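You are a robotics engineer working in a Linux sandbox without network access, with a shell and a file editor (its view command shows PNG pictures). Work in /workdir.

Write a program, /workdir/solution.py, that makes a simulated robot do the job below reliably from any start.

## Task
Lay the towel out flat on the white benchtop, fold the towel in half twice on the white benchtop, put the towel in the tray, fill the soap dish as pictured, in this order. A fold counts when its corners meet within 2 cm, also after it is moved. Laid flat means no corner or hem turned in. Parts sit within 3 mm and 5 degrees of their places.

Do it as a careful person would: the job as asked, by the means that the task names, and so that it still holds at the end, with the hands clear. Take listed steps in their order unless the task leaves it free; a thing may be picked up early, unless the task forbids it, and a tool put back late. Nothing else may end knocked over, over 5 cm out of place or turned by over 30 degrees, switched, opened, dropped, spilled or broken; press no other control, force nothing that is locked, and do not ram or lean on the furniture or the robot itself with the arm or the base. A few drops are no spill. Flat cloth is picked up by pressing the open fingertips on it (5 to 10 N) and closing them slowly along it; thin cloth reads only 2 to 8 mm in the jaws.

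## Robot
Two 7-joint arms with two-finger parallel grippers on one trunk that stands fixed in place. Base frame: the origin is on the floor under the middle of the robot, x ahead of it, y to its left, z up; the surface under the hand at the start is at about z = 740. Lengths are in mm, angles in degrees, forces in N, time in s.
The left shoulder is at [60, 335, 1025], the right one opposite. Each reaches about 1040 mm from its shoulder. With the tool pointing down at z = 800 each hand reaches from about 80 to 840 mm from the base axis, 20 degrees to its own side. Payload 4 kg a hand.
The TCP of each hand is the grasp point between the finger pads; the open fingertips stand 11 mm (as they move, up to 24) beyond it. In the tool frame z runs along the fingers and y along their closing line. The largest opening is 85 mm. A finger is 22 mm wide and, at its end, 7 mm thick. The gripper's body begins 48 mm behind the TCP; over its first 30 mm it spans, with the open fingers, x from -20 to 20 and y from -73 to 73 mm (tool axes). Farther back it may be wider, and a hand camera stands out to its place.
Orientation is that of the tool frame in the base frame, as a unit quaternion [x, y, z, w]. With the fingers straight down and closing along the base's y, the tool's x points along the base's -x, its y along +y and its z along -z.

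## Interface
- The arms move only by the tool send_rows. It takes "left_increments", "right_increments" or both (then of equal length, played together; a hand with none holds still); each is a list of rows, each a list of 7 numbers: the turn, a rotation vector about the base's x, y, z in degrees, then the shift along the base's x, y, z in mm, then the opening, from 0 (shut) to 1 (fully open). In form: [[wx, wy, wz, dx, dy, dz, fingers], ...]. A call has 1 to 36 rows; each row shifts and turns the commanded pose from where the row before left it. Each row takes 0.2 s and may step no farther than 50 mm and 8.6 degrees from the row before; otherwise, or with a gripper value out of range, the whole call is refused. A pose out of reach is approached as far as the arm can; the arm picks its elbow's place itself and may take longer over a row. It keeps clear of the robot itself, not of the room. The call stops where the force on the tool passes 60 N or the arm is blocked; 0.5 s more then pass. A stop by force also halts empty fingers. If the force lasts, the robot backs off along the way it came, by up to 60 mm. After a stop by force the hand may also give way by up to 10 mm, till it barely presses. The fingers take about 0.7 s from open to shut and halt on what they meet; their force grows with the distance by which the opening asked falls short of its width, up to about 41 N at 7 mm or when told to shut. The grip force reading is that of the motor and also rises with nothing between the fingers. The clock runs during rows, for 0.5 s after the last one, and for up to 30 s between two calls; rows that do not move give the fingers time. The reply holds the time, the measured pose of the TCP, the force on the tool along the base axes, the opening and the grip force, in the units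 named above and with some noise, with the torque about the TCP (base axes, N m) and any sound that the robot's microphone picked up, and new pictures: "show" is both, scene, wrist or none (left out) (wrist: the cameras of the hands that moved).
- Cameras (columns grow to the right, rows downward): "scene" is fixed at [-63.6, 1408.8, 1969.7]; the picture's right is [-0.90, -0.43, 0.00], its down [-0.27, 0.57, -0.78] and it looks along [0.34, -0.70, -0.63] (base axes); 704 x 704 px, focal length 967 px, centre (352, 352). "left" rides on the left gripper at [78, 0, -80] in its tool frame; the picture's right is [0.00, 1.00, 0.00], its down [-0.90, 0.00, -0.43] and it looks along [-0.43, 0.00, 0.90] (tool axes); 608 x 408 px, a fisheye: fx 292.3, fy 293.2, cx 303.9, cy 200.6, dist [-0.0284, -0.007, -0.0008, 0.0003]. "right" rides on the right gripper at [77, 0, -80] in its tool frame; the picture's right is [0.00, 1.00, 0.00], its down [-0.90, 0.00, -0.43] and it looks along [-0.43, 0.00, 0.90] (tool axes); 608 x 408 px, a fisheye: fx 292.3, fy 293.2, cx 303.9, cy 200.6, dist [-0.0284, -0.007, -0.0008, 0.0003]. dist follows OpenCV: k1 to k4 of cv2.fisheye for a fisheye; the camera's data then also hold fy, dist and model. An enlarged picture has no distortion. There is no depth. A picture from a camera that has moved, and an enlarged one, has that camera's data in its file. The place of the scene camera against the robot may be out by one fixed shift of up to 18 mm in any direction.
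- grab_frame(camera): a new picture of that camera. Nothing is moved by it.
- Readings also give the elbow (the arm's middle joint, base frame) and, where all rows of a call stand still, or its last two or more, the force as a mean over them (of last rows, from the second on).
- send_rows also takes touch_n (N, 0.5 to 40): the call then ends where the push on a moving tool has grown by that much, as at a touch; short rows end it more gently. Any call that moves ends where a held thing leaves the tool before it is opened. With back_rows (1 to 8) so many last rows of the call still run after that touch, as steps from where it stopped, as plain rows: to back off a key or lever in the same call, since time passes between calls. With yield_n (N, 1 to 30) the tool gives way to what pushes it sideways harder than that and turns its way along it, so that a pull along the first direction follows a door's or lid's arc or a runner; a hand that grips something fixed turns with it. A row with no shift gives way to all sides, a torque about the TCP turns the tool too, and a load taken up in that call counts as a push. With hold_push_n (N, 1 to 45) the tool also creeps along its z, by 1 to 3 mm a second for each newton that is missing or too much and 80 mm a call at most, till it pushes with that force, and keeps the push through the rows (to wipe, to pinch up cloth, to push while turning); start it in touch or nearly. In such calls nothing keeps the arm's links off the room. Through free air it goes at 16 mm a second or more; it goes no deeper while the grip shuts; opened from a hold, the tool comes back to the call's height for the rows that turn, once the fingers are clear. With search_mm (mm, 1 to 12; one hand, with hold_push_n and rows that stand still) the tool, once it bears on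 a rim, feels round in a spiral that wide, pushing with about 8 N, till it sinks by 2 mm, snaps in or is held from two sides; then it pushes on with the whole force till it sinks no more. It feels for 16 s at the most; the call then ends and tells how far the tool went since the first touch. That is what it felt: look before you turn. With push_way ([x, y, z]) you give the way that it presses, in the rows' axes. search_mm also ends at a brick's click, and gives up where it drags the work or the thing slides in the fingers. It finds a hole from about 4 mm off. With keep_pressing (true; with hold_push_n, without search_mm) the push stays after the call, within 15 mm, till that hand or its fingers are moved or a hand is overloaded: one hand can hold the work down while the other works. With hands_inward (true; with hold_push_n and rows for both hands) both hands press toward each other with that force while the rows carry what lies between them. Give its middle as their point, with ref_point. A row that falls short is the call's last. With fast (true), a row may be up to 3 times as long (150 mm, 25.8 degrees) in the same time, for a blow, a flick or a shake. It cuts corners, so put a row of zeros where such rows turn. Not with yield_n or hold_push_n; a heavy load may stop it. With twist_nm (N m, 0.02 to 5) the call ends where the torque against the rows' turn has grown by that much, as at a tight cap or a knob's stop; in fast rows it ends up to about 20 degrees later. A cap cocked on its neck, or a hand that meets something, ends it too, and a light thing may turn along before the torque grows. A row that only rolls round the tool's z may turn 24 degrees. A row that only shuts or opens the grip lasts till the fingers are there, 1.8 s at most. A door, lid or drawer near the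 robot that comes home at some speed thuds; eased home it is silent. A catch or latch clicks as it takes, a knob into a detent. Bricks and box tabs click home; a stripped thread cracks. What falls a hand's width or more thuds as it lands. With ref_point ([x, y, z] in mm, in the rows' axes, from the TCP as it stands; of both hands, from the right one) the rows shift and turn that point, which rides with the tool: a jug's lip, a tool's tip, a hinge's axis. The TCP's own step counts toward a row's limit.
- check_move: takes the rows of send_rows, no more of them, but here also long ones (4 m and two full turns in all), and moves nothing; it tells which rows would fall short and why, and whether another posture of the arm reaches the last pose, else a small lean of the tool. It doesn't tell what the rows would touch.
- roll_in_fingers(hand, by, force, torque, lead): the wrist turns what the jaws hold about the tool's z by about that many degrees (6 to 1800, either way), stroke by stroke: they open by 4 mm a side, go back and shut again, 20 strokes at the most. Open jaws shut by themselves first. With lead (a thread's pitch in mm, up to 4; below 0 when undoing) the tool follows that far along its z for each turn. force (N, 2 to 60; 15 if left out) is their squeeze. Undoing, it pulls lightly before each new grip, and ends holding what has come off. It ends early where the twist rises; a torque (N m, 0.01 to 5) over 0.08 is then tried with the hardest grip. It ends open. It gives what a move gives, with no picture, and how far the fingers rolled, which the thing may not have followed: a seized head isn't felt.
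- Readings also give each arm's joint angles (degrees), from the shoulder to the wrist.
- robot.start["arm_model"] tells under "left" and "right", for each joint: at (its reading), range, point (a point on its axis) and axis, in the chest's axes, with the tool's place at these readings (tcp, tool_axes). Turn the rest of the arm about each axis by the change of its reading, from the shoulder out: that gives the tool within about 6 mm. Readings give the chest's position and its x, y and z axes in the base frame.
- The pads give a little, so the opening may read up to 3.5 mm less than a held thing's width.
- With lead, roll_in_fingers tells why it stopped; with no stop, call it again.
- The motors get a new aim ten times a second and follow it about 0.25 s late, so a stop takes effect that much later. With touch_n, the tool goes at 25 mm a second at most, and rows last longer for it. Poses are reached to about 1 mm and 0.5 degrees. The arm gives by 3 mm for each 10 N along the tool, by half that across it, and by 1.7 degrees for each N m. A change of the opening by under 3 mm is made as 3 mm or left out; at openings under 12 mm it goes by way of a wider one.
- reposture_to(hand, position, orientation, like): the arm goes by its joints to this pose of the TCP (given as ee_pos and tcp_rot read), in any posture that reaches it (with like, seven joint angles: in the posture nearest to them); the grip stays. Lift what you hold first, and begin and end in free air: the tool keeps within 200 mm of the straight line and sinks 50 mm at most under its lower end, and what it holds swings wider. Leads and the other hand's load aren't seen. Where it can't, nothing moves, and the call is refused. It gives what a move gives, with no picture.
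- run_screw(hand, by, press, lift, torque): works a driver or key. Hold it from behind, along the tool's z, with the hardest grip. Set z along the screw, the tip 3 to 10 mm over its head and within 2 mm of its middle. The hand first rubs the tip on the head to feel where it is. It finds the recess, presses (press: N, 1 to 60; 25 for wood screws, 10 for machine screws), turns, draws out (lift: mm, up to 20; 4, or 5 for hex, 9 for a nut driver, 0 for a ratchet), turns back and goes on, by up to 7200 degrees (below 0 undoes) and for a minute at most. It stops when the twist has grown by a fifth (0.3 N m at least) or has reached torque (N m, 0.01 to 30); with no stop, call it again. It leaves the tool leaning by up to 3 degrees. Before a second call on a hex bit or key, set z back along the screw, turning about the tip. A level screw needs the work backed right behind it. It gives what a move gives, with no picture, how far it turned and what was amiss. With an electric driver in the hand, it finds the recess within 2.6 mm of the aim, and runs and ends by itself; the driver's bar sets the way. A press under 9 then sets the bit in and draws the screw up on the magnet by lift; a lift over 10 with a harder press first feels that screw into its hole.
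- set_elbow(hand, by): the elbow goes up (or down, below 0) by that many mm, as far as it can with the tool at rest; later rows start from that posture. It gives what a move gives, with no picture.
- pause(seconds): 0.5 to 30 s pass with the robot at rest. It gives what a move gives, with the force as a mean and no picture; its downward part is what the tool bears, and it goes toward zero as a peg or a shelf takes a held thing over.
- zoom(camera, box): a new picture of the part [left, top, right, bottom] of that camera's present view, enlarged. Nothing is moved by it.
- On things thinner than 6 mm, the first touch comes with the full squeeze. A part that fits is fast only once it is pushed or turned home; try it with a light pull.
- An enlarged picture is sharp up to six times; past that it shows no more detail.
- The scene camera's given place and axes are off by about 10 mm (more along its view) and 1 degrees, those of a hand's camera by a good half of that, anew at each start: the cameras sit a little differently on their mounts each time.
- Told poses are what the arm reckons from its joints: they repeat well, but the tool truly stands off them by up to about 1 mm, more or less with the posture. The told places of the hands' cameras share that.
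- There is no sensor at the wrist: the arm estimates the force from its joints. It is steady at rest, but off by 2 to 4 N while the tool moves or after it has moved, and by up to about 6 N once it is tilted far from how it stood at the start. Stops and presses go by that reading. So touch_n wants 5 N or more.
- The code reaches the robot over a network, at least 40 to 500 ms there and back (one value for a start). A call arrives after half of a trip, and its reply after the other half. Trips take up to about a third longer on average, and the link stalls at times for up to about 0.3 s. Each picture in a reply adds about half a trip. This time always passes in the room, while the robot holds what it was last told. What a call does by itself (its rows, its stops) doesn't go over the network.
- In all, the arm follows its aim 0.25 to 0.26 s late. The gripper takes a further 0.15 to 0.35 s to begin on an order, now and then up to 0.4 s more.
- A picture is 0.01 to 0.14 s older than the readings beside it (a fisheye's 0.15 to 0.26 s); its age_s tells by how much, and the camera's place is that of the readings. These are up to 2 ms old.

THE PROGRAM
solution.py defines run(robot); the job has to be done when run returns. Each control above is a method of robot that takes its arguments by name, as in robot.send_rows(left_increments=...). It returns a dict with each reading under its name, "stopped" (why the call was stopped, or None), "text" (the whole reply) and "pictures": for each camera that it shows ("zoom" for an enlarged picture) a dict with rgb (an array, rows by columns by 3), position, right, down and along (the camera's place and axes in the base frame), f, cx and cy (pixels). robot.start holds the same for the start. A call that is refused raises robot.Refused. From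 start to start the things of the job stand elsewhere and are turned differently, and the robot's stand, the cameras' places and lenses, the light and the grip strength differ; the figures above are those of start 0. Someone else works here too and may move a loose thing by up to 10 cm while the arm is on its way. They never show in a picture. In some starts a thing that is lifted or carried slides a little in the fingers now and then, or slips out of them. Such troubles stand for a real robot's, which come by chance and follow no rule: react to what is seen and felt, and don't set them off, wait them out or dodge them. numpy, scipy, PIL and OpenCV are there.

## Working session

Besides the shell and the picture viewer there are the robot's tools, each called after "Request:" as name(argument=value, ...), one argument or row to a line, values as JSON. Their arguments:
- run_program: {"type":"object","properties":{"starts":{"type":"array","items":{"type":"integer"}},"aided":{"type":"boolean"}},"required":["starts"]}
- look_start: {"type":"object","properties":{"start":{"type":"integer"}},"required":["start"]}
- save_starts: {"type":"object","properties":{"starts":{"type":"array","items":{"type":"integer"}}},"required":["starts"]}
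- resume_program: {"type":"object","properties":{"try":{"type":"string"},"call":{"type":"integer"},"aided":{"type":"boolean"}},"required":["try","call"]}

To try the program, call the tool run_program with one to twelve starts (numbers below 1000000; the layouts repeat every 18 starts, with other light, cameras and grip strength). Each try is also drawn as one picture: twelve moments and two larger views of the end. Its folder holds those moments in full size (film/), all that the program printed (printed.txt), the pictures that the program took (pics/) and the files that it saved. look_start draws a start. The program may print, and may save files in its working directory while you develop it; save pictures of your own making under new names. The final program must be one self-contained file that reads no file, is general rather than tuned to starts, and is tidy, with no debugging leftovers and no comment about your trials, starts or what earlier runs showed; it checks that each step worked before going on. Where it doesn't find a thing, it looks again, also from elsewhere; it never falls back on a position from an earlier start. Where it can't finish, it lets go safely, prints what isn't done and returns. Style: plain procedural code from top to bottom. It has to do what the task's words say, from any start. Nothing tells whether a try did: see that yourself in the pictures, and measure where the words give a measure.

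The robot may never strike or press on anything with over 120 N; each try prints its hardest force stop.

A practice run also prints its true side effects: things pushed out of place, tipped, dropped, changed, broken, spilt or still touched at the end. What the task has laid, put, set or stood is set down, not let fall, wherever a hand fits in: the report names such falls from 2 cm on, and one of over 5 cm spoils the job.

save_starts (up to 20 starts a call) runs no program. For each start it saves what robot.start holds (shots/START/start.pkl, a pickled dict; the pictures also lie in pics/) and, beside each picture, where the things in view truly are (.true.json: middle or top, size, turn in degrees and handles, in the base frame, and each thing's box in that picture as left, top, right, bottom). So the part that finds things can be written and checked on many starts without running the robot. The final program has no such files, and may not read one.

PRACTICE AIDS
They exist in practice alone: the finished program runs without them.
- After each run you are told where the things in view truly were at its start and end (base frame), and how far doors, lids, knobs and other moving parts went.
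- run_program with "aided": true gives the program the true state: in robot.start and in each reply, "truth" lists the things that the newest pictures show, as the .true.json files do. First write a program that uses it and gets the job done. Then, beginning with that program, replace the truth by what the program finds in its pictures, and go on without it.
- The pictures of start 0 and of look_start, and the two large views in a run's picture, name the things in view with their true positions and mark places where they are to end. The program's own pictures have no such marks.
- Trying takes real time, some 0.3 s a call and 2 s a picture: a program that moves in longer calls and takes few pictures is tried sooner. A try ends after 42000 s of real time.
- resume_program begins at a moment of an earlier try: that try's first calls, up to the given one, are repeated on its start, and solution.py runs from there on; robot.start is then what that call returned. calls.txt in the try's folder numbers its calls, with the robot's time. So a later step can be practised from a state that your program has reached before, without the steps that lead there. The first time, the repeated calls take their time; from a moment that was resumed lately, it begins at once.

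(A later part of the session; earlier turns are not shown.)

Request:
run_program(
  starts=[48,49,50,51,52,53,54,55,56,57,58,59],
  aided=false,
)

```text
start 48: the program ran to its end; ended at 946 s after 458 calls; force stops 0; side effects: none; picture: runs/056_start48/film.png
truly, at the start (base frame, mm): towel middle [452.0, -37.0, 761.0], its own corners [[543.0, 3.0, 743.0], [472.0, -132.0, 743.0], [492.0, -114.0, 763.0], [430.0, 74.0, 743.0]], 27% lying open; white benchtop top [700.0, -40.0, 740.0], turned -90.0 degrees; wash tray top [616.0, 239.0, 746.0], turned -107.0 degrees; soap dish middle [565.0, -353.0, 765.0], turned -92.0 degrees; drain grid middle [417.0, -297.0, 746.0], turned 141.0 degrees; loofah pad middle [659.0, -331.0, 745.0], turned 152.0 degrees; round soap middle [528.0, -477.0, 748.0], turned -157.0 degrees; dish lid middle [723.0, -461.0, 754.0], turned 82.0 degrees; tray middle [616.0, 239.0, 754.0], turned -107.0 degrees; turmeric carton middle [450.0, -715.0, 749.0], turned -82.0 degrees; peel carton middle [550.0, -710.0, 749.0], turned -100.0 degrees; rosewater carton middle [640.0, -715.0, 749.0], turned -86.0 degrees
truly, at the end (base frame, mm): towel middle [611.0, 239.0, 759.0], its own corners [[718.0, 273.0, 754.0], [725.0, 273.0, 760.0], [722.0, 273.0, 766.0], [721.0, 278.0, 749.0]], 26% lying open; white benchtop top [700.0, -40.0, 740.0], turned -90.0 degrees; wash tray top [616.0, 239.0, 746.0], turned -107.0 degrees; soap dish middle [564.0, -353.0, 765.0], turned -93.0 degrees; drain grid middle [564.0, -354.0, 751.0], turned 140.0 degrees; loofah pad middle [565.0, -354.0, 762.0], turned 148.0 degrees; round soap middle [564.0, -353.0, 775.0], turned -158.0 degrees; dish lid middle [564.0,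 -353.0, 799.0], turned 82.0 degrees; turmeric carton middle [450.0, -715.0, 749.0], turned -82.0 degrees; peel carton middle [550.0, -710.0, 749.0], turned -100.0 degrees
truly, parts that move: gift box left front ear turns from 90 (shut) to 0 (open) degrees: -0 at the start, -0 to -0 on the way, -0 at the end; gift box left side turns from 90 (shut) to 0 (open) degrees: -0 at the start, -0 to -0 on the way, -0 at the end; gift box left back ear turns from 90 (shut) to 0 (open) degrees: 0 at the start, 0 to 0 on the way, 0 at the end; gift box front wall turns from 90 (shut) to 0 (open) degrees: -0 at the start, -0 to -0 on the way, -0 at the end; gift box left lid wing turns from 90 (shut) to 0 (open) degrees: 0 at the start, 0 to 0 on the way, 0 at the end; gift box back wall turns from 90 (shut) to 0 (open) degrees: -0 at the start, -0 to -0 on the way, -0 at the end; gift box inner wall turns from 90 (shut) to 0 (open) degrees: 0 at the start, 0 to 0 on the way, 0 at the end

start 49: the program ran to its end; ended at 579 s after 322 calls; force stops 0; side effects: none; picture: runs/056_start49/film.png
truly, at the start (base frame, mm): towel middle [513.0, -47.0, 761.0], its own corners [[615.0, -44.0, 743.0], [506.0, -147.0, 743.0], [466.0, -180.0, 783.0], [536.0, 63.0, 744.0]], 30% lying open; white benchtop top [700.0, -40.0, 740.0], turned -90.0 degrees; wash tray top [541.0, 256.0, 746.0], turned -120.0 degrees; soap dish middle [438.0, -444.0, 765.0], turned -171.0 degrees; drain grid middle [431.0, -280.0, 746.0], turned 147.0 degrees; loofah pad middle [658.0, -409.0, 745.0], turned -170.0 degrees; round soap middle [576.0, -505.0, 748.0], turned -55.0 degrees; dish lid middle [569.0, -374.0, 754.0], turned -171.0 degrees
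truly, at the end (base frame, mm): towel middle [541.0, 262.0, 758.0], its own corners [[652.0, 277.0, 773.0], [658.0, 276.0, 749.0], [657.0, 268.0, 755.0], [659.0, 271.0, 760.0]], 26% lying open; white benchtop top [700.0, -40.0, 740.0], turned -90.0 degrees; wash tray top [541.0, 256.0, 746.0], turned -120.0 degrees; soap dish middle [441.0, -415.0, 765.0], turned -174.0 degrees; drain grid middle [441.0, -415.0, 751.0], turned 151.0 degrees; loofah pad middle [441.0, -416.0, 762.0], turned -168.0 degrees; round soap middle [440.0, -416.0, 775.0], turned -57.0 degrees; dish lid middle [442.0, -416.0, 799.0], turned -167.0 degrees; turmeric carton middle [450.0, -715.0, 749.0], turned -82.0 degrees; peel carton middle [550.0, -710.0, 749.0], turned -100.0 degrees
truly, parts that move: gift box left front ear turns from 90 (shut) to 0 (open) degrees: -0 at the start, -0 to -0 on the way, -0 at the end; gift box left side turns from 90 (shut) to 0 (open) degrees: -0 at the start, -0 to -0 on the way, -0 at the end; gift box left back ear turns from 90 (shut) to 0 (open) degrees: 0 at the start, 0 to 0 on the way, 0 at the end; gift box front wall turns from 90 (shut) to 0 (open) degrees: -0 at the start, -0 to -0 on the way, -0 at the end; gift box wall top turns from 90 (shut) to 0 (open) degrees: -0 at the start, -0 to -0 on the way, -0 at the end; gift box left lid wing turns from 90 (shut) to 0 (open) degrees: 0 at the start, 0 to 0 on the way, 0 at the end; gift box inner wall turns from 90 (shut) to 0 (open) degrees: 0 at the start, 0 to 0 on the way, 0 at the end

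start 50: the program ran to its end; ended at 1963 s after 806 calls; force stops 0; side effects: none; picture: runs/056_start50/film.png
truly, at the start (base frame, mm): towel middle [500.0, -15.0, 762.0], its own corners [[598.0, 1.0, 743.0], [500.0, -114.0, 743.0], [484.0, -141.0, 785.0], [499.0, 111.0, 743.0]], 30% lying open; white benchtop top [650.0, -90.0, 740.0], turned -90.0 degrees; wash tray top [566.0, 275.0, 746.0], turned -86.0 degrees; soap dish middle [521.0, -298.0, 765.0], turned 177.0 degrees; drain grid middle [405.0, -337.0, 746.0], turned -99.0 degrees; loofah pad middle [637.0, -530.0, 745.0], turned 81.0 degrees; round soap middle [374.0, -544.0, 748.0], turned 109.0 degrees; dish lid middle [542.0, -459.0, 754.0], turned 166.0 degrees; tray middle [566.0, 275.0, 754.0], turned -86.0 degrees; soap leaflet middle [776.0, -176.0, 873.0], turned -104.0 degrees
truly, at the end (base frame, mm): towel middle [566.0, 280.0, 758.0], its own corners [[651.0, 356.0, 749.0], [655.0, 345.0, 772.0], [666.0, 350.0, 758.0], [660.0, 357.0, 755.0]], 26% lying open; white benchtop top [650.0, -90.0, 740.0], turned -90.0 degrees; wash tray top [566.0, 275.0, 746.0], turned -86.0 degrees; soap dish middle [524.0, -298.0, 765.0], turned 177.0 degrees; drain grid middle [524.0, -298.0, 751.0], turned -97.0 degrees; loofah pad middle [524.0, -297.0, 762.0], turned 78.0 degrees; round soap middle [523.0, -297.0, 775.0], turned 109.0 degrees; dish lid middle [525.0, -298.0, 799.0], turned 166.0 degrees; turmeric carton middle [400.0, -765.0, 749.0], turned -82.0 degrees; cooler shelf middle [545.0, 705.0, 756.0], turned -90.0 degrees; peel carton middle [500.0, -760.0, 749.0], turned -100.0 degrees; shelf rest middle [545.0, 705.0, 746.0], turned -90.0 degrees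; funnel middle [500.0, 785.0, 755.0], turned -90.0 degrees
truly, parts that move: gift box left front ear turns from 90 (shut) to 0 (open) degrees: -0 at the start, -0 to -0 on the way, -0 at the end; gift box left side turns from 90 (shut) to 0 (open) degrees: -0 at the start, -0 to -0 on the way, -0 at the end; gift box inner wall turns from 90 (shut) to 0 (open) degrees: 0 at the start, 0 to 0 on the way, 0 at the end; gift box left back ear turns from 90 (shut) to 0 (open) degrees: 0 at the start, 0 to 0 on the way, 0 at the end

start 51: the program ran to its end; ended at 490 s after 280 calls; force stops 0; side effects: none; picture: runs/056_start51/film.png
truly, at the start (base frame, mm): towel middle [554.0, 134.0, 761.0], its own corners [[653.0, 125.0, 743.0], [525.0, 45.0, 743.0], [516.0, 17.0, 783.0], [592.0, 251.0, 744.0]], 29% lying open; white benchtop top [700.0, 110.0, 740.0], turned -90.0 degrees; wash tray top [516.0, 447.0, 746.0], turned -73.0 degrees; soap dish middle [429.0, -36.0, 765.0], turned -179.0 degrees; drain grid middle [559.0, -90.0, 746.0], turned -152.0 degrees; loofah pad middle [473.0, -346.0, 745.0], turned 175.0 degrees; round soap middle [388.0, -227.0, 748.0], turned 175.0 degrees; dish lid middle [573.0, -288.0, 754.0], turned 75.0 degrees; tray middle [516.0, 447.0, 754.0], turned -73.0 degrees; soap leaflet middle [887.0, -129.0, 873.0], turned -74.0 degrees
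truly, at the end (base frame, mm): towel middle [517.0, 449.0, 759.0], its own corners [[593.0, 539.0, 767.0], [588.0, 542.0, 749.0], [591.0, 535.0, 754.0], [595.0, 539.0, 760.0]], 25% lying open; white benchtop top [700.0, 110.0, 740.0], turned -90.0 degrees; wash tray top [516.0, 447.0, 746.0], turned -73.0 degrees; soap dish middle [432.0, -36.0, 765.0], turned -179.0 degrees; drain grid middle [433.0, -36.0, 751.0], turned -152.0 degrees; loofah pad middle [433.0, -35.0, 762.0], turned 170.0 degrees; round soap middle [433.0, -35.0, 775.0], turned 171.0 degrees; dish lid middle [433.0, -35.0, 799.0], turned 75.0 degrees; turmeric carton middle [450.0, -565.0, 749.0], turned -82.0 degrees; gift box left front ear middle [440.0, -694.0, 741.0], turned to -0.0 degrees (shut 90.0, open 0.0); peel carton middle [550.0, -560.0, 749.0], turned -100.0 degrees; tray middle [516.0, 447.0, 754.0], turned -73.0 degrees; gift box inner wall middle [388.0, -800.0, 741.0], turned to 0.0 degrees (shut 90.0, open 0.0); gift box wall top middle [415.0, -800.0, 741.0], turned to -0.0 degrees (shut 90.0, open 0.0); gift box left side middle [540.0, -694.0, 741.0], turned to -0.0 degrees (shut 90.0, open 0.0); gift box front wall middle [442.0, -800.0, 741.0], turned to -0.0 degrees (shut 90.0, open 0.0)
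truly, parts that move: gift box left front ear turns from 90 (shut) to 0 (open) degrees: -0 at the start, -0 to -0 on the way, -0 at the end; gift box left side turns from 90 (shut) to 0 (open) degrees: -0 at the start, -0 to -0 on the way, -0 at the end; gift box left back ear turns from 90 (shut) to 0 (open) degrees: 0 at the start, 0 to 0 on the way, 0 at the end; gift box front wall turns from 90 (shut) to 0 (open) degrees: -0 at the start, -0 to -0 on the way, -0 at the end; gift box left lid wing turns from 90 (shut) to 0 (open) degrees: 0 at the start, 0 to 0 on the way, 0 at the end; gift box inner wall turns from 90 (shut) to 0 (open) degrees: 0 at the start, 0 to 0 on the way, 0 at the end; gift box wall top turns from 90 (shut) to 0 (open) degrees: -0 at the start, -0 to -0 on the way, -0 at the end

start 52: the program ran to its end; ended at 1351 s after 549 calls; force stops 0; side effects: none; picture: runs/056_start52/film.png
truly, at the start (base frame, mm): towel middle [355.0, 68.0, 762.0], its own corners [[437.0, 123.0, 743.0], [402.0, -24.0, 743.0], [411.0, -4.0, 760.0], [305.0, 181.0, 743.0]], 28% lying open; white benchtop top [600.0, 60.0, 740.0], turned -90.0 degrees; wash tray top [441.0, 365.0, 746.0], turned -66.0 degrees; soap dish middle [412.0, -161.0, 765.0], turned 91.0 degrees; drain grid middle [294.0, -119.0, 746.0], turned -5.0 degrees; loofah pad middle [546.0, -254.0, 745.0], turned -119.0 degrees; round soap middle [285.0, -390.0, 748.0], turned 116.0 degrees; dish lid middle [418.0, -336.0, 754.0], turned 129.0 degrees; tray middle [441.0, 365.0, 754.0], turned -66.0 degrees; peel carton middle [450.0, -610.0, 749.0], turned -100.0 degrees; rosewater carton middle [540.0, -615.0, 749.0], turned -86.0 degrees; soap leaflet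 middle [762.0, -140.0, 873.0], turned -75.0 degrees; turmeric carton middle [350.0, -615.0, 749.0], turned -82.0 degrees
truly, at the end (base frame, mm): towel middle [438.0, 365.0, 758.0], its own corners [[505.0, 461.0, 755.0], [511.0, 460.0, 760.0], [500.0, 459.0, 768.0], [500.0, 465.0, 749.0]], 26% lying open; white benchtop top [600.0, 60.0, 740.0], turned -90.0 degrees; wash tray top [441.0, 365.0, 746.0], turned -66.0 degrees; soap dish middle [412.0, -162.0, 765.0], turned 91.0 degrees; drain grid middle [412.0, -162.0, 751.0], turned -6.0 degrees; loofah pad middle [412.0, -161.0, 762.0], turned -113.0 degrees; round soap middle [410.0, -161.0, 775.0], turned 117.0 degrees; dish lid middle [413.0, -161.0, 799.0], turned 128.0 degrees; turmeric carton middle [350.0, -615.0, 749.0], turned -82.0 degrees; peel carton middle [450.0, -610.0, 749.0], turned -100.0 degrees; gift box left front ear middle [340.0, -745.0, 741.0], turned to -0.0 degrees (shut 90.0, open 0.0); gift box left side middle [440.0, -744.0, 741.0], turned to -0.0 degrees (shut 90.0, open 0.0); rosewater carton middle [540.0, -615.0, 749.0], turned -86.0 degrees; tray middle [441.0, 365.0, 754.0], turned -66.0 degrees; gift box left back ear middle [538.0, -745.0, 741.0], turned to 0.0 degrees (shut 90.0, open 0.0); gift box front wall middle [342.0, -850.0, 741.0], turned to -0.0 degrees (shut 90.0, open 0.0)
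truly, parts that move: gift box left front ear turns from 90 (shut) to 0 (open) degrees: -0 at the start, -0 to -0 on the way, -0 at the end; gift box left side turns from 90 (shut) to 0 (open) degrees: -0 at the start, -0 to -0 on the way, -0 at the end; gift box inner wall turns from 90 (shut) to 0 (open) degrees: 0 at the start, 0 to 0 on the way, 0 at the end; gift box wall top turns from 90 (shut) to 0 (open) degrees: -0 at the start, -0 to -0 on the way, -0 at the end; gift box left back ear turns from 90 (shut) to 0 (open) degrees: 0 at the start, 0 to 0 on the way, 0 at the end; gift box front wall turns from 90 (shut) to 0 (open) degrees: -0 at the start, -0 to -0 on the way, -0 at the end; gift box left lid wing turns from 90 (shut) to 0 (open) degrees: 0 at the start, 0 to 0 on the way, 0 at the end

start 53: the program ran to its end; ended at 1416 s after 661 calls; force stops 0; side effects: none; picture: runs/056_start53/film.png
truly, at the start (base frame, mm): towel middle [511.0, -21.0, 762.0], its own corners [[604.0, -2.0, 743.0], [508.0, -119.0, 743.0], [527.0, -109.0, 768.0], [504.0, 101.0, 743.0]], 27% lying open; white benchtop top [700.0, -40.0, 740.0], turned -90.0 degrees; wash tray top [556.0, 227.0, 746.0], turned -98.0 degrees; soap dish middle [552.0, -419.0, 765.0], turned 120.0 degrees; drain grid middle [394.0, -473.0, 746.0], turned 96.0 degrees; loofah pad middle [511.0, -222.0, 745.0], turned 170.0 degrees; round soap middle [435.0, -361.0, 748.0], turned 43.0 degrees; dish lid middle [703.0, -454.0, 754.0], turned 166.0 degrees; tray middle [556.0, 227.0, 754.0], turned -98.0 degrees; turmeric carton middle [450.0, -715.0, 749.0], turned -82.0 degrees; peel carton middle [550.0, -710.0, 749.0], turned -100.0 degrees
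truly, at the end (base frame, mm): towel middle [560.0, 236.0, 759.0], its own corners [[667.0, 286.0, 760.0], [673.0, 285.0, 754.0], [661.0, 287.0, 749.0], [661.0, 285.0, 776.0]], 26% lying open; white benchtop top [700.0, -40.0, 740.0], turned -90.0 degrees; wash tray top [556.0, 227.0, 746.0], turned -98.0 degrees; soap dish middle [559.0, -405.0, 765.0], turned 120.0 degrees; drain grid middle [560.0, -405.0, 751.0], turned 96.0 degrees; loofah pad middle [560.0, -405.0, 762.0], turned 170.0 degrees; round soap middle [560.0, -406.0, 775.0], turned 44.0 degrees; dish lid middle [560.0, -406.0, 799.0], turned 166.0 degrees; turmeric carton middle [450.0, -715.0, 749.0], turned -82.0 degrees; peel carton middle [550.0, -710.0, 749.0], turned -100.0 degrees
truly, parts that move: gift box left front ear turns from 90 (shut) to 0 (open) degrees: -0 at the start, -0 to -0 on the way, -0 at the end; gift box left side turns from 90 (shut) to 0 (open) degrees: -0 at the start, -0 to -0 on the way, -0 at the end; gift box left back ear turns from 90 (shut) to 0 (open) degrees: 0 at the start, 0 to 0 on the way, 0 at the end; gift box left lid wing turns from 90 (shut) to 0 (open) degrees: 0 at the start, 0 to 0 on the way, 0 at the end

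start 54: the program ran to its end; ended at 579 s after 309 calls; force stops 0; side effects: none; picture: runs/056_start54/film.png
truly, at the start (base frame, mm): towel middle [573.0, 41.0, 762.0], its own corners [[672.0, 36.0, 743.0], [551.0, -56.0, 743.0], [566.0, -57.0, 761.0], [598.0, 165.0, 743.0]], 28% lying open; white benchtop top [750.0, 60.0, 740.0], turned -90.0 degrees; wash tray top [683.0, 357.0, 746.0], turned -68.0 degrees; soap dish middle [700.0, -226.0, 765.0], turned -168.0 degrees; drain grid middle [556.0, -166.0, 746.0], turned -150.0 degrees; loofah pad middle [593.0, -311.0, 745.0], turned -32.0 degrees; round soap middle [602.0, -409.0, 748.0], turned -165.0 degrees; dish lid middle [429.0, -406.0, 754.0], turned 177.0 degrees; tray middle [683.0, 357.0, 754.0], turned -68.0 degrees
truly, at the end (base frame, mm): towel middle [683.0, 364.0, 758.0], its own corners [[742.0, 461.0, 773.0], [737.0, 464.0, 749.0], [752.0, 461.0, 754.0], [745.0, 466.0, 759.0]], 26% lying open; white benchtop top [750.0, 60.0, 740.0], turned -90.0 degrees; wash tray top [683.0, 357.0, 746.0], turned -68.0 degrees; soap dish middle [700.0, -226.0, 765.0], turned -168.0 degrees; drain grid middle [700.0, -225.0, 751.0], turned -149.0 degrees; loofah pad middle [700.0, -225.0, 762.0], turned -33.0 degrees; round soap middle [700.0, -225.0, 775.0], turned -165.0 degrees; dish lid middle [701.0, -226.0, 799.0], turned 177.0 degrees; turmeric carton middle [500.0, -615.0, 749.0], turned -82.0 degrees; gift box left front ear middle [490.0, -745.0, 741.0], turned to -0.0 degrees (shut 90.0, open 0.0); peel carton middle [600.0, -610.0, 749.0], turned -100.0 degrees
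truly, parts that move: gift box left front ear turns from 90 (shut) to 0 (open) degrees: -0 at the start, -0 to -0 on the way, -0 at the end; gift box left side turns from 90 (shut) to 0 (open) degrees: -0 at the start, -0 to -0 on the way, -0 at the end; gift box left back ear turns from 90 (shut) to 0 (open) degrees: 0 at the start, 0 to 0 on the way, 0 at the end; gift box front wall turns from 90 (shut) to 0 (open) degrees: -0 at the start, -0 to -0 on the way, -0 at the end; gift box wall top turns from 90 (shut) to 0 (open) degrees: -0 at the start, -0 to -0 on the way, -0 at the end; gift box left lid wing turns from 90 (shut) to 0 (open) degrees: 0 at the start, 0 to 0 on the way, 0 at the end; gift box back wall turns from 90 (shut) to 0 (open) degrees: -0 at the start, -0 to -0 on the way, -0 at the end; gift box inner wall turns from 90 (shut) to 0 (open) degrees: 0 at the start, 0 to 0 on the way, 0 at the end

start 55: the program ran to its end; ended at 1127 s after 515 calls; force stops 0; side effects: none; picture: runs/056_start55/film.png
truly, at the start (base frame, mm): towel middle [638.0, -118.0, 762.0], its own corners [[730.0, -81.0, 743.0], [652.0, -208.0, 743.0], [657.0, -240.0, 783.0], [617.0, 3.0, 743.0]], 29% lying open; white benchtop top [800.0, -90.0, 740.0], turned -90.0 degrees; wash tray top [644.0, 235.0, 746.0], turned -102.0 degrees; soap dish middle [564.0, -445.0, 765.0], turned 85.0 degrees; drain grid middle [585.0, -558.0, 746.0], turned 167.0 degrees; loofah pad middle [475.0, -479.0, 745.0], turned 103.0 degrees; round soap middle [538.0, -302.0, 748.0], turned -24.0 degrees; dish lid middle [702.0, -426.0, 754.0], turned -110.0 degrees; tray middle [644.0, 235.0, 754.0], turned -102.0 degrees
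truly, at the end (base frame, mm): towel middle [644.0, 235.0, 759.0], its own corners [[752.0, 287.0, 759.0], [748.0, 289.0, 754.0], [742.0, 284.0, 749.0], [745.0, 287.0, 776.0]], 25% lying open; white benchtop top [800.0, -90.0, 740.0], turned -90.0 degrees; wash tray top [644.0, 235.0, 746.0], turned -102.0 degrees; soap dish middle [552.0, -418.0, 765.0], turned 85.0 degrees; drain grid middle [552.0, -417.0, 751.0], turned 164.0 degrees; loofah pad middle [552.0, -416.0, 762.0], turned 101.0 degrees; round soap middle [551.0, -415.0, 775.0], turned -25.0 degrees; dish lid middle [553.0, -418.0, 799.0], turned -107.0 degrees; turmeric carton middle [550.0, -765.0, 749.0], turned -82.0 degrees
truly, parts that move: gift box left back ear turns from 90 (shut) to 0 (open) degrees: 0 at the start, 0 to 0 on the way, 0 at the end; gift box left side turns from 90 (shut) to 0 (open) degrees: -0 at the start, -0 to -0 on the way, -0 at the end; gift box left front ear turns from 90 (shut) to 0 (open) degrees: -0 at the start, -0 to -0 on the way, -0 at the end; gift box left lid wing turns from 90 (shut) to 0 (open) degrees: 0 at the start, 0 to 0 on the way, 0 at the end; gift box inner wall turns from 90 (shut) to 0 (open) degrees: 0 at the start, 0 to 0 on the way, 0 at the end; gift box wall top turns from 90 (shut) to 0 (open) degrees: -0 at the start, -0 to -0 on the way, -0 at the end

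start 56: the program ran to its end; ended at 816 s after 414 calls; force stops 0; side effects: none; picture: runs/056_start56/film.png
truly, at the start (base frame, mm): towel middle [572.0, -6.0, 761.0], its own corners [[667.0, 21.0, 743.0], [579.0, -104.0, 743.0], [599.0, -100.0, 763.0], [563.0, 114.0, 743.0]], 28% lying open; white benchtop top [700.0, -40.0, 740.0], turned -90.0 degrees; wash tray top [537.0, 276.0, 746.0], turned -67.0 degrees; soap dish middle [557.0, -476.0, 765.0], turned -8.0 degrees; drain grid middle [571.0, -345.0, 746.0], turned -15.0 degrees; loofah pad middle [706.0, -421.0, 745.0], turned 107.0 degrees; round soap middle [469.0, -370.0, 748.0], turned -76.0 degrees; dish lid middle [672.0, -212.0, 754.0], turned -82.0 degrees; tray middle [537.0, 276.0, 754.0], turned -67.0 degrees; peel carton middle [550.0, -710.0, 749.0], turned -100.0 degrees; turmeric carton middle [450.0, -715.0, 749.0], turned -82.0 degrees
truly, at the end (base frame, mm): towel middle [539.0, 278.0, 758.0], its own corners [[598.0, 380.0, 755.0], [598.0, 381.0, 761.0], [596.0, 370.0, 768.0], [595.0, 383.0, 749.0]], 26% lying open; white benchtop top [700.0, -40.0, 740.0], turned -90.0 degrees; wash tray top [537.0, 276.0, 746.0], turned -67.0 degrees; soap dish middle [557.0, -476.0, 765.0], turned -8.0 degrees; drain grid middle [557.0, -476.0, 751.0], turned -17.0 degrees; loofah pad middle [558.0, -476.0, 762.0], turned 107.0 degrees; round soap middle [558.0, -476.0, 775.0], turned -77.0 degrees; dish lid middle [558.0, -477.0, 799.0], turned -82.0 degrees; turmeric carton middle [450.0, -715.0, 749.0], turned -82.0 degrees; peel carton middle [550.0, -710.0, 749.0], turned -100.0 degrees
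truly, parts that move: gift box left front ear turns from 90 (shut) to 0 (open) degrees: -0 at the start, -0 to -0 on the way, -0 at the end; gift box left back ear turns from 90 (shut) to 0 (open) degrees: 0 at the start, 0 to 0 on the way, 0 at the end; gift box left lid wing turns from 90 (shut) to 0 (open) degrees: 0 at the start, 0 to 0 on the way, 0 at the end; gift box left side turns from 90 (shut) to 0 (open) degrees: -0 at the start, -0 to -0 on the way, -0 at the end; gift box front wall turns from 90 (shut) to 0 (open) degrees: -0 at the start, -0 to -0 on the way, -0 at the end; gift box inner wall turns from 90 (shut) to 0 (open) degrees: 0 at the start, 0 to 0 on the way, 0 at the end; gift box wall top turns from 90 (shut) to 0 (open) degrees: -0 at the start, -0 to -0 on the way, -0 at the end

start 57: the program ran to its end; ended at 619 s after 334 calls; force stops 0; side effects: none; picture: runs/056_start57/film.png
truly, at the start (base frame, mm): towel middle [570.0, 2.0, 762.0], its own corners [[670.0, 7.0, 743.0], [555.0, -94.0, 743.0], [570.0, -96.0, 765.0], [581.0, 116.0, 776.0]], 27% lying open; white benchtop top [750.0, -40.0, 740.0], turned -90.0 degrees; wash tray top [676.0, 229.0, 746.0], turned -82.0 degrees; soap dish middle [560.0, -292.0, 765.0], turned -167.0 degrees; drain grid middle [466.0, -234.0, 746.0], turned 11.0 degrees; loofah pad middle [623.0, -460.0, 745.0], turned -80.0 degrees; round soap middle [726.0, -305.0, 748.0], turned 103.0 degrees; dish lid middle [454.0, -419.0, 754.0], turned -148.0 degrees; tray middle [676.0, 229.0, 754.0], turned -82.0 degrees; turmeric carton middle [500.0, -715.0, 749.0], turned -82.0 degrees
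truly, at the end (base frame, mm): towel middle [682.0, 229.0, 759.0], its own corners [[752.0, 315.0, 774.0], [756.0, 324.0, 749.0], [756.0, 317.0, 756.0], [754.0, 320.0, 761.0]], 26% lying open; white benchtop top [750.0, -40.0, 740.0], turned -90.0 degrees; wash tray top [676.0, 229.0, 746.0], turned -82.0 degrees; soap dish middle [563.0, -291.0, 765.0], turned -167.0 degrees; drain grid middle [563.0, -290.0, 751.0], turned 11.0 degrees; loofah pad middle [564.0, -291.0, 762.0], turned -79.0 degrees; round soap middle [563.0, -293.0, 775.0], turned 114.0 degrees; dish lid middle [564.0, -290.0, 799.0], turned -146.0 degrees; turmeric carton middle [500.0, -715.0, 749.0], turned -82.0 degrees
truly, parts that move: gift box left front ear turns from 90 (shut) to 0 (open) degrees: -0 at the start, -0 to -0 on the way, -0 at the end; gift box left side turns from 90 (shut) to 0 (open) degrees: -0 at the start, -0 to -0 on the way, -0 at the end; gift box left back ear turns from 90 (shut) to 0 (open) degrees: 0 at the start, 0 to 0 on the way, 0 at the end; gift box left lid wing turns from 90 (shut) to 0 (open) degrees: 0 at the start, 0 to 0 on the way, 0 at the end; gift box front wall turns from 90 (shut) to 0 (open) degrees: -0 at the start, -0 to -0 on the way, -0 at the end; gift box inner wall turns from 90 (shut) to 0 (open) degrees: 0 at the start, 0 to 0 on the way, 0 at the end; gift box wall top turns from 90 (shut) to 0 (open) degrees: -0 at the start, -0 to -0 on the way, -0 at the end

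start 58: the program ran to its end; ended at 2014 s after 865 calls; force stops 0; side effects: none; picture: runs/056_start58/film.png
truly, at the start (base frame, mm): towel middle [469.0, 37.0, 762.0], its own corners [[564.0, 60.0, 743.0], [471.0, -60.0, 743.0], [497.0, -56.0, 761.0], [462.0, 155.0, 743.0]], 27% lying open; white benchtop top [650.0, 10.0, 740.0], turned -90.0 degrees; wash tray top [570.0, 315.0, 746.0], turned -97.0 degrees; soap dish middle [462.0, -431.0, 765.0], turned -179.0 degrees; drain grid middle [423.0, -299.0, 746.0], turned -110.0 degrees; loofah pad middle [412.0, -194.0, 745.0], turned -118.0 degrees; round soap middle [337.0, -400.0, 748.0], turned -180.0 degrees; dish lid middle [516.0, -206.0, 754.0], turned -80.0 degrees; peel carton middle [500.0, -660.0, 749.0], turned -100.0 degrees; tray middle [570.0, 315.0, 754.0], turned -97.0 degrees; turmeric carton middle [400.0, -665.0, 749.0], turned -82.0 degrees; rosewater carton middle [590.0, -665.0, 749.0], turned -86.0 degrees; soap leaflet middle [764.0, -229.0, 873.0], turned -107.0 degrees
truly, at the end (base frame, mm): towel middle [568.0, 327.0, 758.0], its own corners [[676.0, 365.0, 749.0], [669.0, 370.0, 769.0], [682.0, 367.0, 760.0], [678.0, 367.0, 755.0]], 26% lying open; white benchtop top [650.0, 10.0, 740.0], turned -90.0 degrees; wash tray top [568.0, 316.0, 746.0], turned -97.0 degrees; soap dish middle [465.0, -432.0, 765.0], turned -178.0 degrees; drain grid middle [465.0, -432.0, 751.0], turned -107.0 degrees; loofah pad middle [465.0, -432.0, 762.0], turned -122.0 degrees; round soap middle [464.0, -432.0, 775.0], turned 175.0 degrees; dish lid middle [465.0, -433.0, 799.0], turned -79.0 degrees; turmeric carton middle [400.0, -665.0, 749.0], turned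 -82.0 degrees; peel carton middle [500.0, -660.0, 749.0], turned -100.0 degrees; gift box left front ear middle [390.0, -795.0, 741.0], turned to -0.0 degrees (shut 90.0, open 0.0); rosewater carton middle [590.0, -665.0, 749.0], turned -86.0 degrees; gift box left side middle [490.0, -794.0, 741.0], turned to -0.0 degrees (shut 90.0, open 0.0)
truly, parts that move: gift box left front ear turns from 90 (shut) to 0 (open) degrees: -0 at the start, -0 to -0 on the way, -0 at the end; gift box left side turns from 90 (shut) to 0 (open) degrees: -0 at the start, -0 to -0 on the way, -0 at the end; gift box left back ear turns from 90 (shut) to 0 (open) degrees: 0 at the start, 0 to 0 on the way, 0 at the end; gift box left lid wing turns from 90 (shut) to 0 (open) degrees: 0 at the start, 0 to 0 on the way, 0 at the end; gift box wall top turns from 90 (shut) to 0 (open) degrees: -0 at the start, -0 to -0 on the way, -0 at the end; gift box front wall turns from 90 (shut) to 0 (open) degrees: -0 at the start, -0 to -0 on the way, -0 at the end; gift box inner wall turns from 90 (shut) to 0 (open) degrees: 0 at the start, 0 to 0 on the way, 0 at the end

start 59: the program ran to its end; ended at 2906 s after 1170 calls; force stops 0; side effects: none; picture: runs/056_start59/film.png
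truly, at the start (base frame, mm): towel middle [444.0, 3.0, 761.0], its own corners [[529.0, 51.0, 743.0], [480.0, -93.0, 743.0], [486.0, -85.0, 765.0], [405.0, 118.0, 743.0]], 28% lying open; white benchtop top [600.0, -40.0, 740.0], turned -90.0 degrees; wash tray top [413.0, 274.0, 746.0], turned -105.0 degrees; soap dish middle [549.0, -282.0, 765.0], turned 89.0 degrees; drain grid middle [359.0, -417.0, 746.0], turned 43.0 degrees; loofah pad middle [379.0, -517.0, 745.0], turned 179.0 degrees; round soap middle [430.0, -201.0, 748.0], turned -87.0 degrees; dish lid middle [588.0, -427.0, 754.0], turned 133.0 degrees; peel carton middle [450.0, -710.0, 749.0], turned -100.0 degrees; rosewater carton middle [540.0, -715.0, 749.0], turned -86.0 degrees; turmeric carton middle [350.0, -715.0, 749.0], turned -82.0 degrees; soap leaflet middle [785.0, -239.0, 873.0], turned -83.0 degrees; tray middle [413.0, 274.0, 754.0], turned -105.0 degrees
truly, at the end (base frame, mm): towel middle [402.0, -105.0, 745.0], its own corners [[250.0, -300.0, 745.0], [289.0, 94.0, 743.0], [503.0, 94.0, 755.0], [546.0, -287.0, 743.0]], 90% lying open; white benchtop top [600.0, -40.0, 740.0], turned -90.0 degrees; wash tray top [413.0, 274.0, 746.0], turned -105.0 degrees; soap dish middle [473.0, -490.0, 765.0], turned 89.0 degrees; drain grid middle [282.0, -521.0, 746.0], turned 42.0 degrees; loofah pad middle [379.0, -517.0, 745.0], turned 179.0 degrees; round soap middle [337.0, -435.0, 748.0], turned -87.0 degrees; dish lid middle [588.0, -427.0, 754.0], turned 133.0 degrees; turmeric carton middle [350.0, -715.0, 749.0], turned -82.0 degrees; peel carton middle [450.0, -710.0, 749.0], turned -100.0 degrees; cooler shelf middle [495.0, 755.0, 756.0], turned -90.0 degrees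; shelf rest middle [495.0, 755.0, 746.0], turned -90.0 degrees; rosewater carton middle [540.0, -715.0, 749.0], turned -86.0 degrees; funnel middle [450.0, 835.0, 755.0], turned -90.0 degrees; gift box left front ear middle [340.0, -844.0, 741.0], turned to -0.0 degrees (shut 90.0, open 0.0)
truly, parts that move: gift box left side turns from 90 (shut) to 0 (open) degrees: -0 at the start, -0 to -0 on the way, -0 at the end; gift box left back ear turns from 90 (shut) to 0 (open) degrees: 0 at the start, 0 to 0 on the way, 0 at the end; gift box left lid wing turns from 90 (shut) to 0 (open) degrees: 0 at the start, 0 to 0 on the way, 0 at the end; gift box left front ear turns from 90 (shut) to 0 (open) degrees: -0 at the start, -0 to -0 on the way, -0 at the end
Stopped: the towel is not folded and in the tray. Not in place: towel, grid, loofah, soap, lid.
```

```bash
cd /workdir; cmp solution.py dev/clean_056.py && echo same; cat > dev/end056.py <<'EOF'
import numpy as np
D={48:([[718,273],[725,273],[722,273],[721,278]],(565,-353),(564,-353),[(564,-354),(565,-354),(564,-353),(564,-353)]),
49:([[652,277],[658,276],[657,268],[659,271]],(438,-444),(441,-415),[(441,-415),(441,-416),(440,-416),(442,-416)]),
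50:([[651,356],[655,345],[666,350],[660,357]],(521,-298),(524,-298),[(524,-298),(524,-297),(523,-297),(525,-298)]),
51:([[593,539],[588,542],[591,535],[595,539]],(429,-36),(432,-36),[(433,-36),(433,-35),(433,-35),(433,-35)]),
52:([[505,461],[511,460],[500,459],[500,465]],(412,-161),(412,-162),[(412,-162),(412,-161),(410,-161),(413,-161)]),
53:([[667,286],[673,285],[661,287],[661,285]],(552,-419),(559,-405),[(560,-405),(560,-405),(560,-406),(560,-406)]),
54:([[742,461],[737,464],[752,461],[745,466]],(700,-226),(700,-226),[(700,-225),(700,-225),(700,-225),(701,-226)]),
55:([[752,287],[748,289],[742,284],[745,287]],(564,-445),(552,-418),[(552,-417),(552,-416),(551,-415),(553,-418)]),
56:([[598,380],[598,381],[596,370],[595,383]],(557,-476),(557,-476),[(557,-476),(558,-476),(558,-476),(558,-477)]),
57:([[752,315],[756,324],[756,317],[754,320]],(560,-292),(563,-291),[(563,-290),(564,-291),(563,-293),(564,-290)]),
58:([[676,365],[669,370],[682,367],[678,367]],(462,-431),(465,-432),[(465,-432),(465,-432),(464,-432),(465,-433)])}
Z={48:[754,760,766,749],49:[773,749,755,760],50:[749,772,758,755],51:[767,749,754,760],52:[755,760,768,749],53:[760,754,749,776],54:[773,749,754,759],55:[759,754,749,776],56:[755,761,768,749],57:[774,749,756,761],58:[749,769,760,755]}
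for s,(C,d0,d1,P) in D.items():
    C=np.array(C,float); C3=np.c_[C,Z[s]]
    print(s,'xy spread %.1f'%max(np.linalg.norm(a-b) for a in C for b in C),'3d %.1f'%max(np.linalg.norm(a-b) for a in C3 for b in C3),'dish moved %.0f'%np.linalg.norm(np.subtract(d0,d1)),'parts off',np.linalg.norm(np.array(P)-d1,axis=1).round(1))
EOF
python dev/end056.py; cat runs/056_start59/printed.txt
```

```text
same
48 xy spread 7.0 3d 17.7 dish moved 1 parts off [1.  1.4 0.  0. ]
49 xy spread 10.3 3d 24.8 dish moved 29 parts off [0.  1.  1.4 1.4]
50 xy spread 16.2 3d 25.8 dish moved 3 parts off [0.  1.  1.4 1. ]
51 xy spread 7.6 3d 18.9 dish moved 3 parts off [1.  1.4 1.4 1.4]
52 xy spread 12.1 3d 19.9 dish moved 1 parts off [0.  1.  2.2 1.4]
53 xy spread 12.2 3d 27.1 dish moved 16 parts off [1.  1.  1.4 1.4]
54 xy spread 15.3 3d 24.7 dish moved 0 parts off [1. 1. 1. 1.]
55 xy spread 10.4 3d 27.3 dish moved 30 parts off [1.  2.  3.2 1. ]
56 xy spread 13.0 3d 23.0 dish moved 0 parts off [0.  1.  1.  1.4]
57 xy spread 9.8 3d 26.9 dish moved 3 parts off [1.  1.  2.  1.4]
58 xy spread 13.3 3d 21.8 dish moved 3 parts off [0. 0. 1. 1.]
Stopped: the towel is not folded and in the tray. Not in place: towel, grid, loofah, soap, lid.
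```

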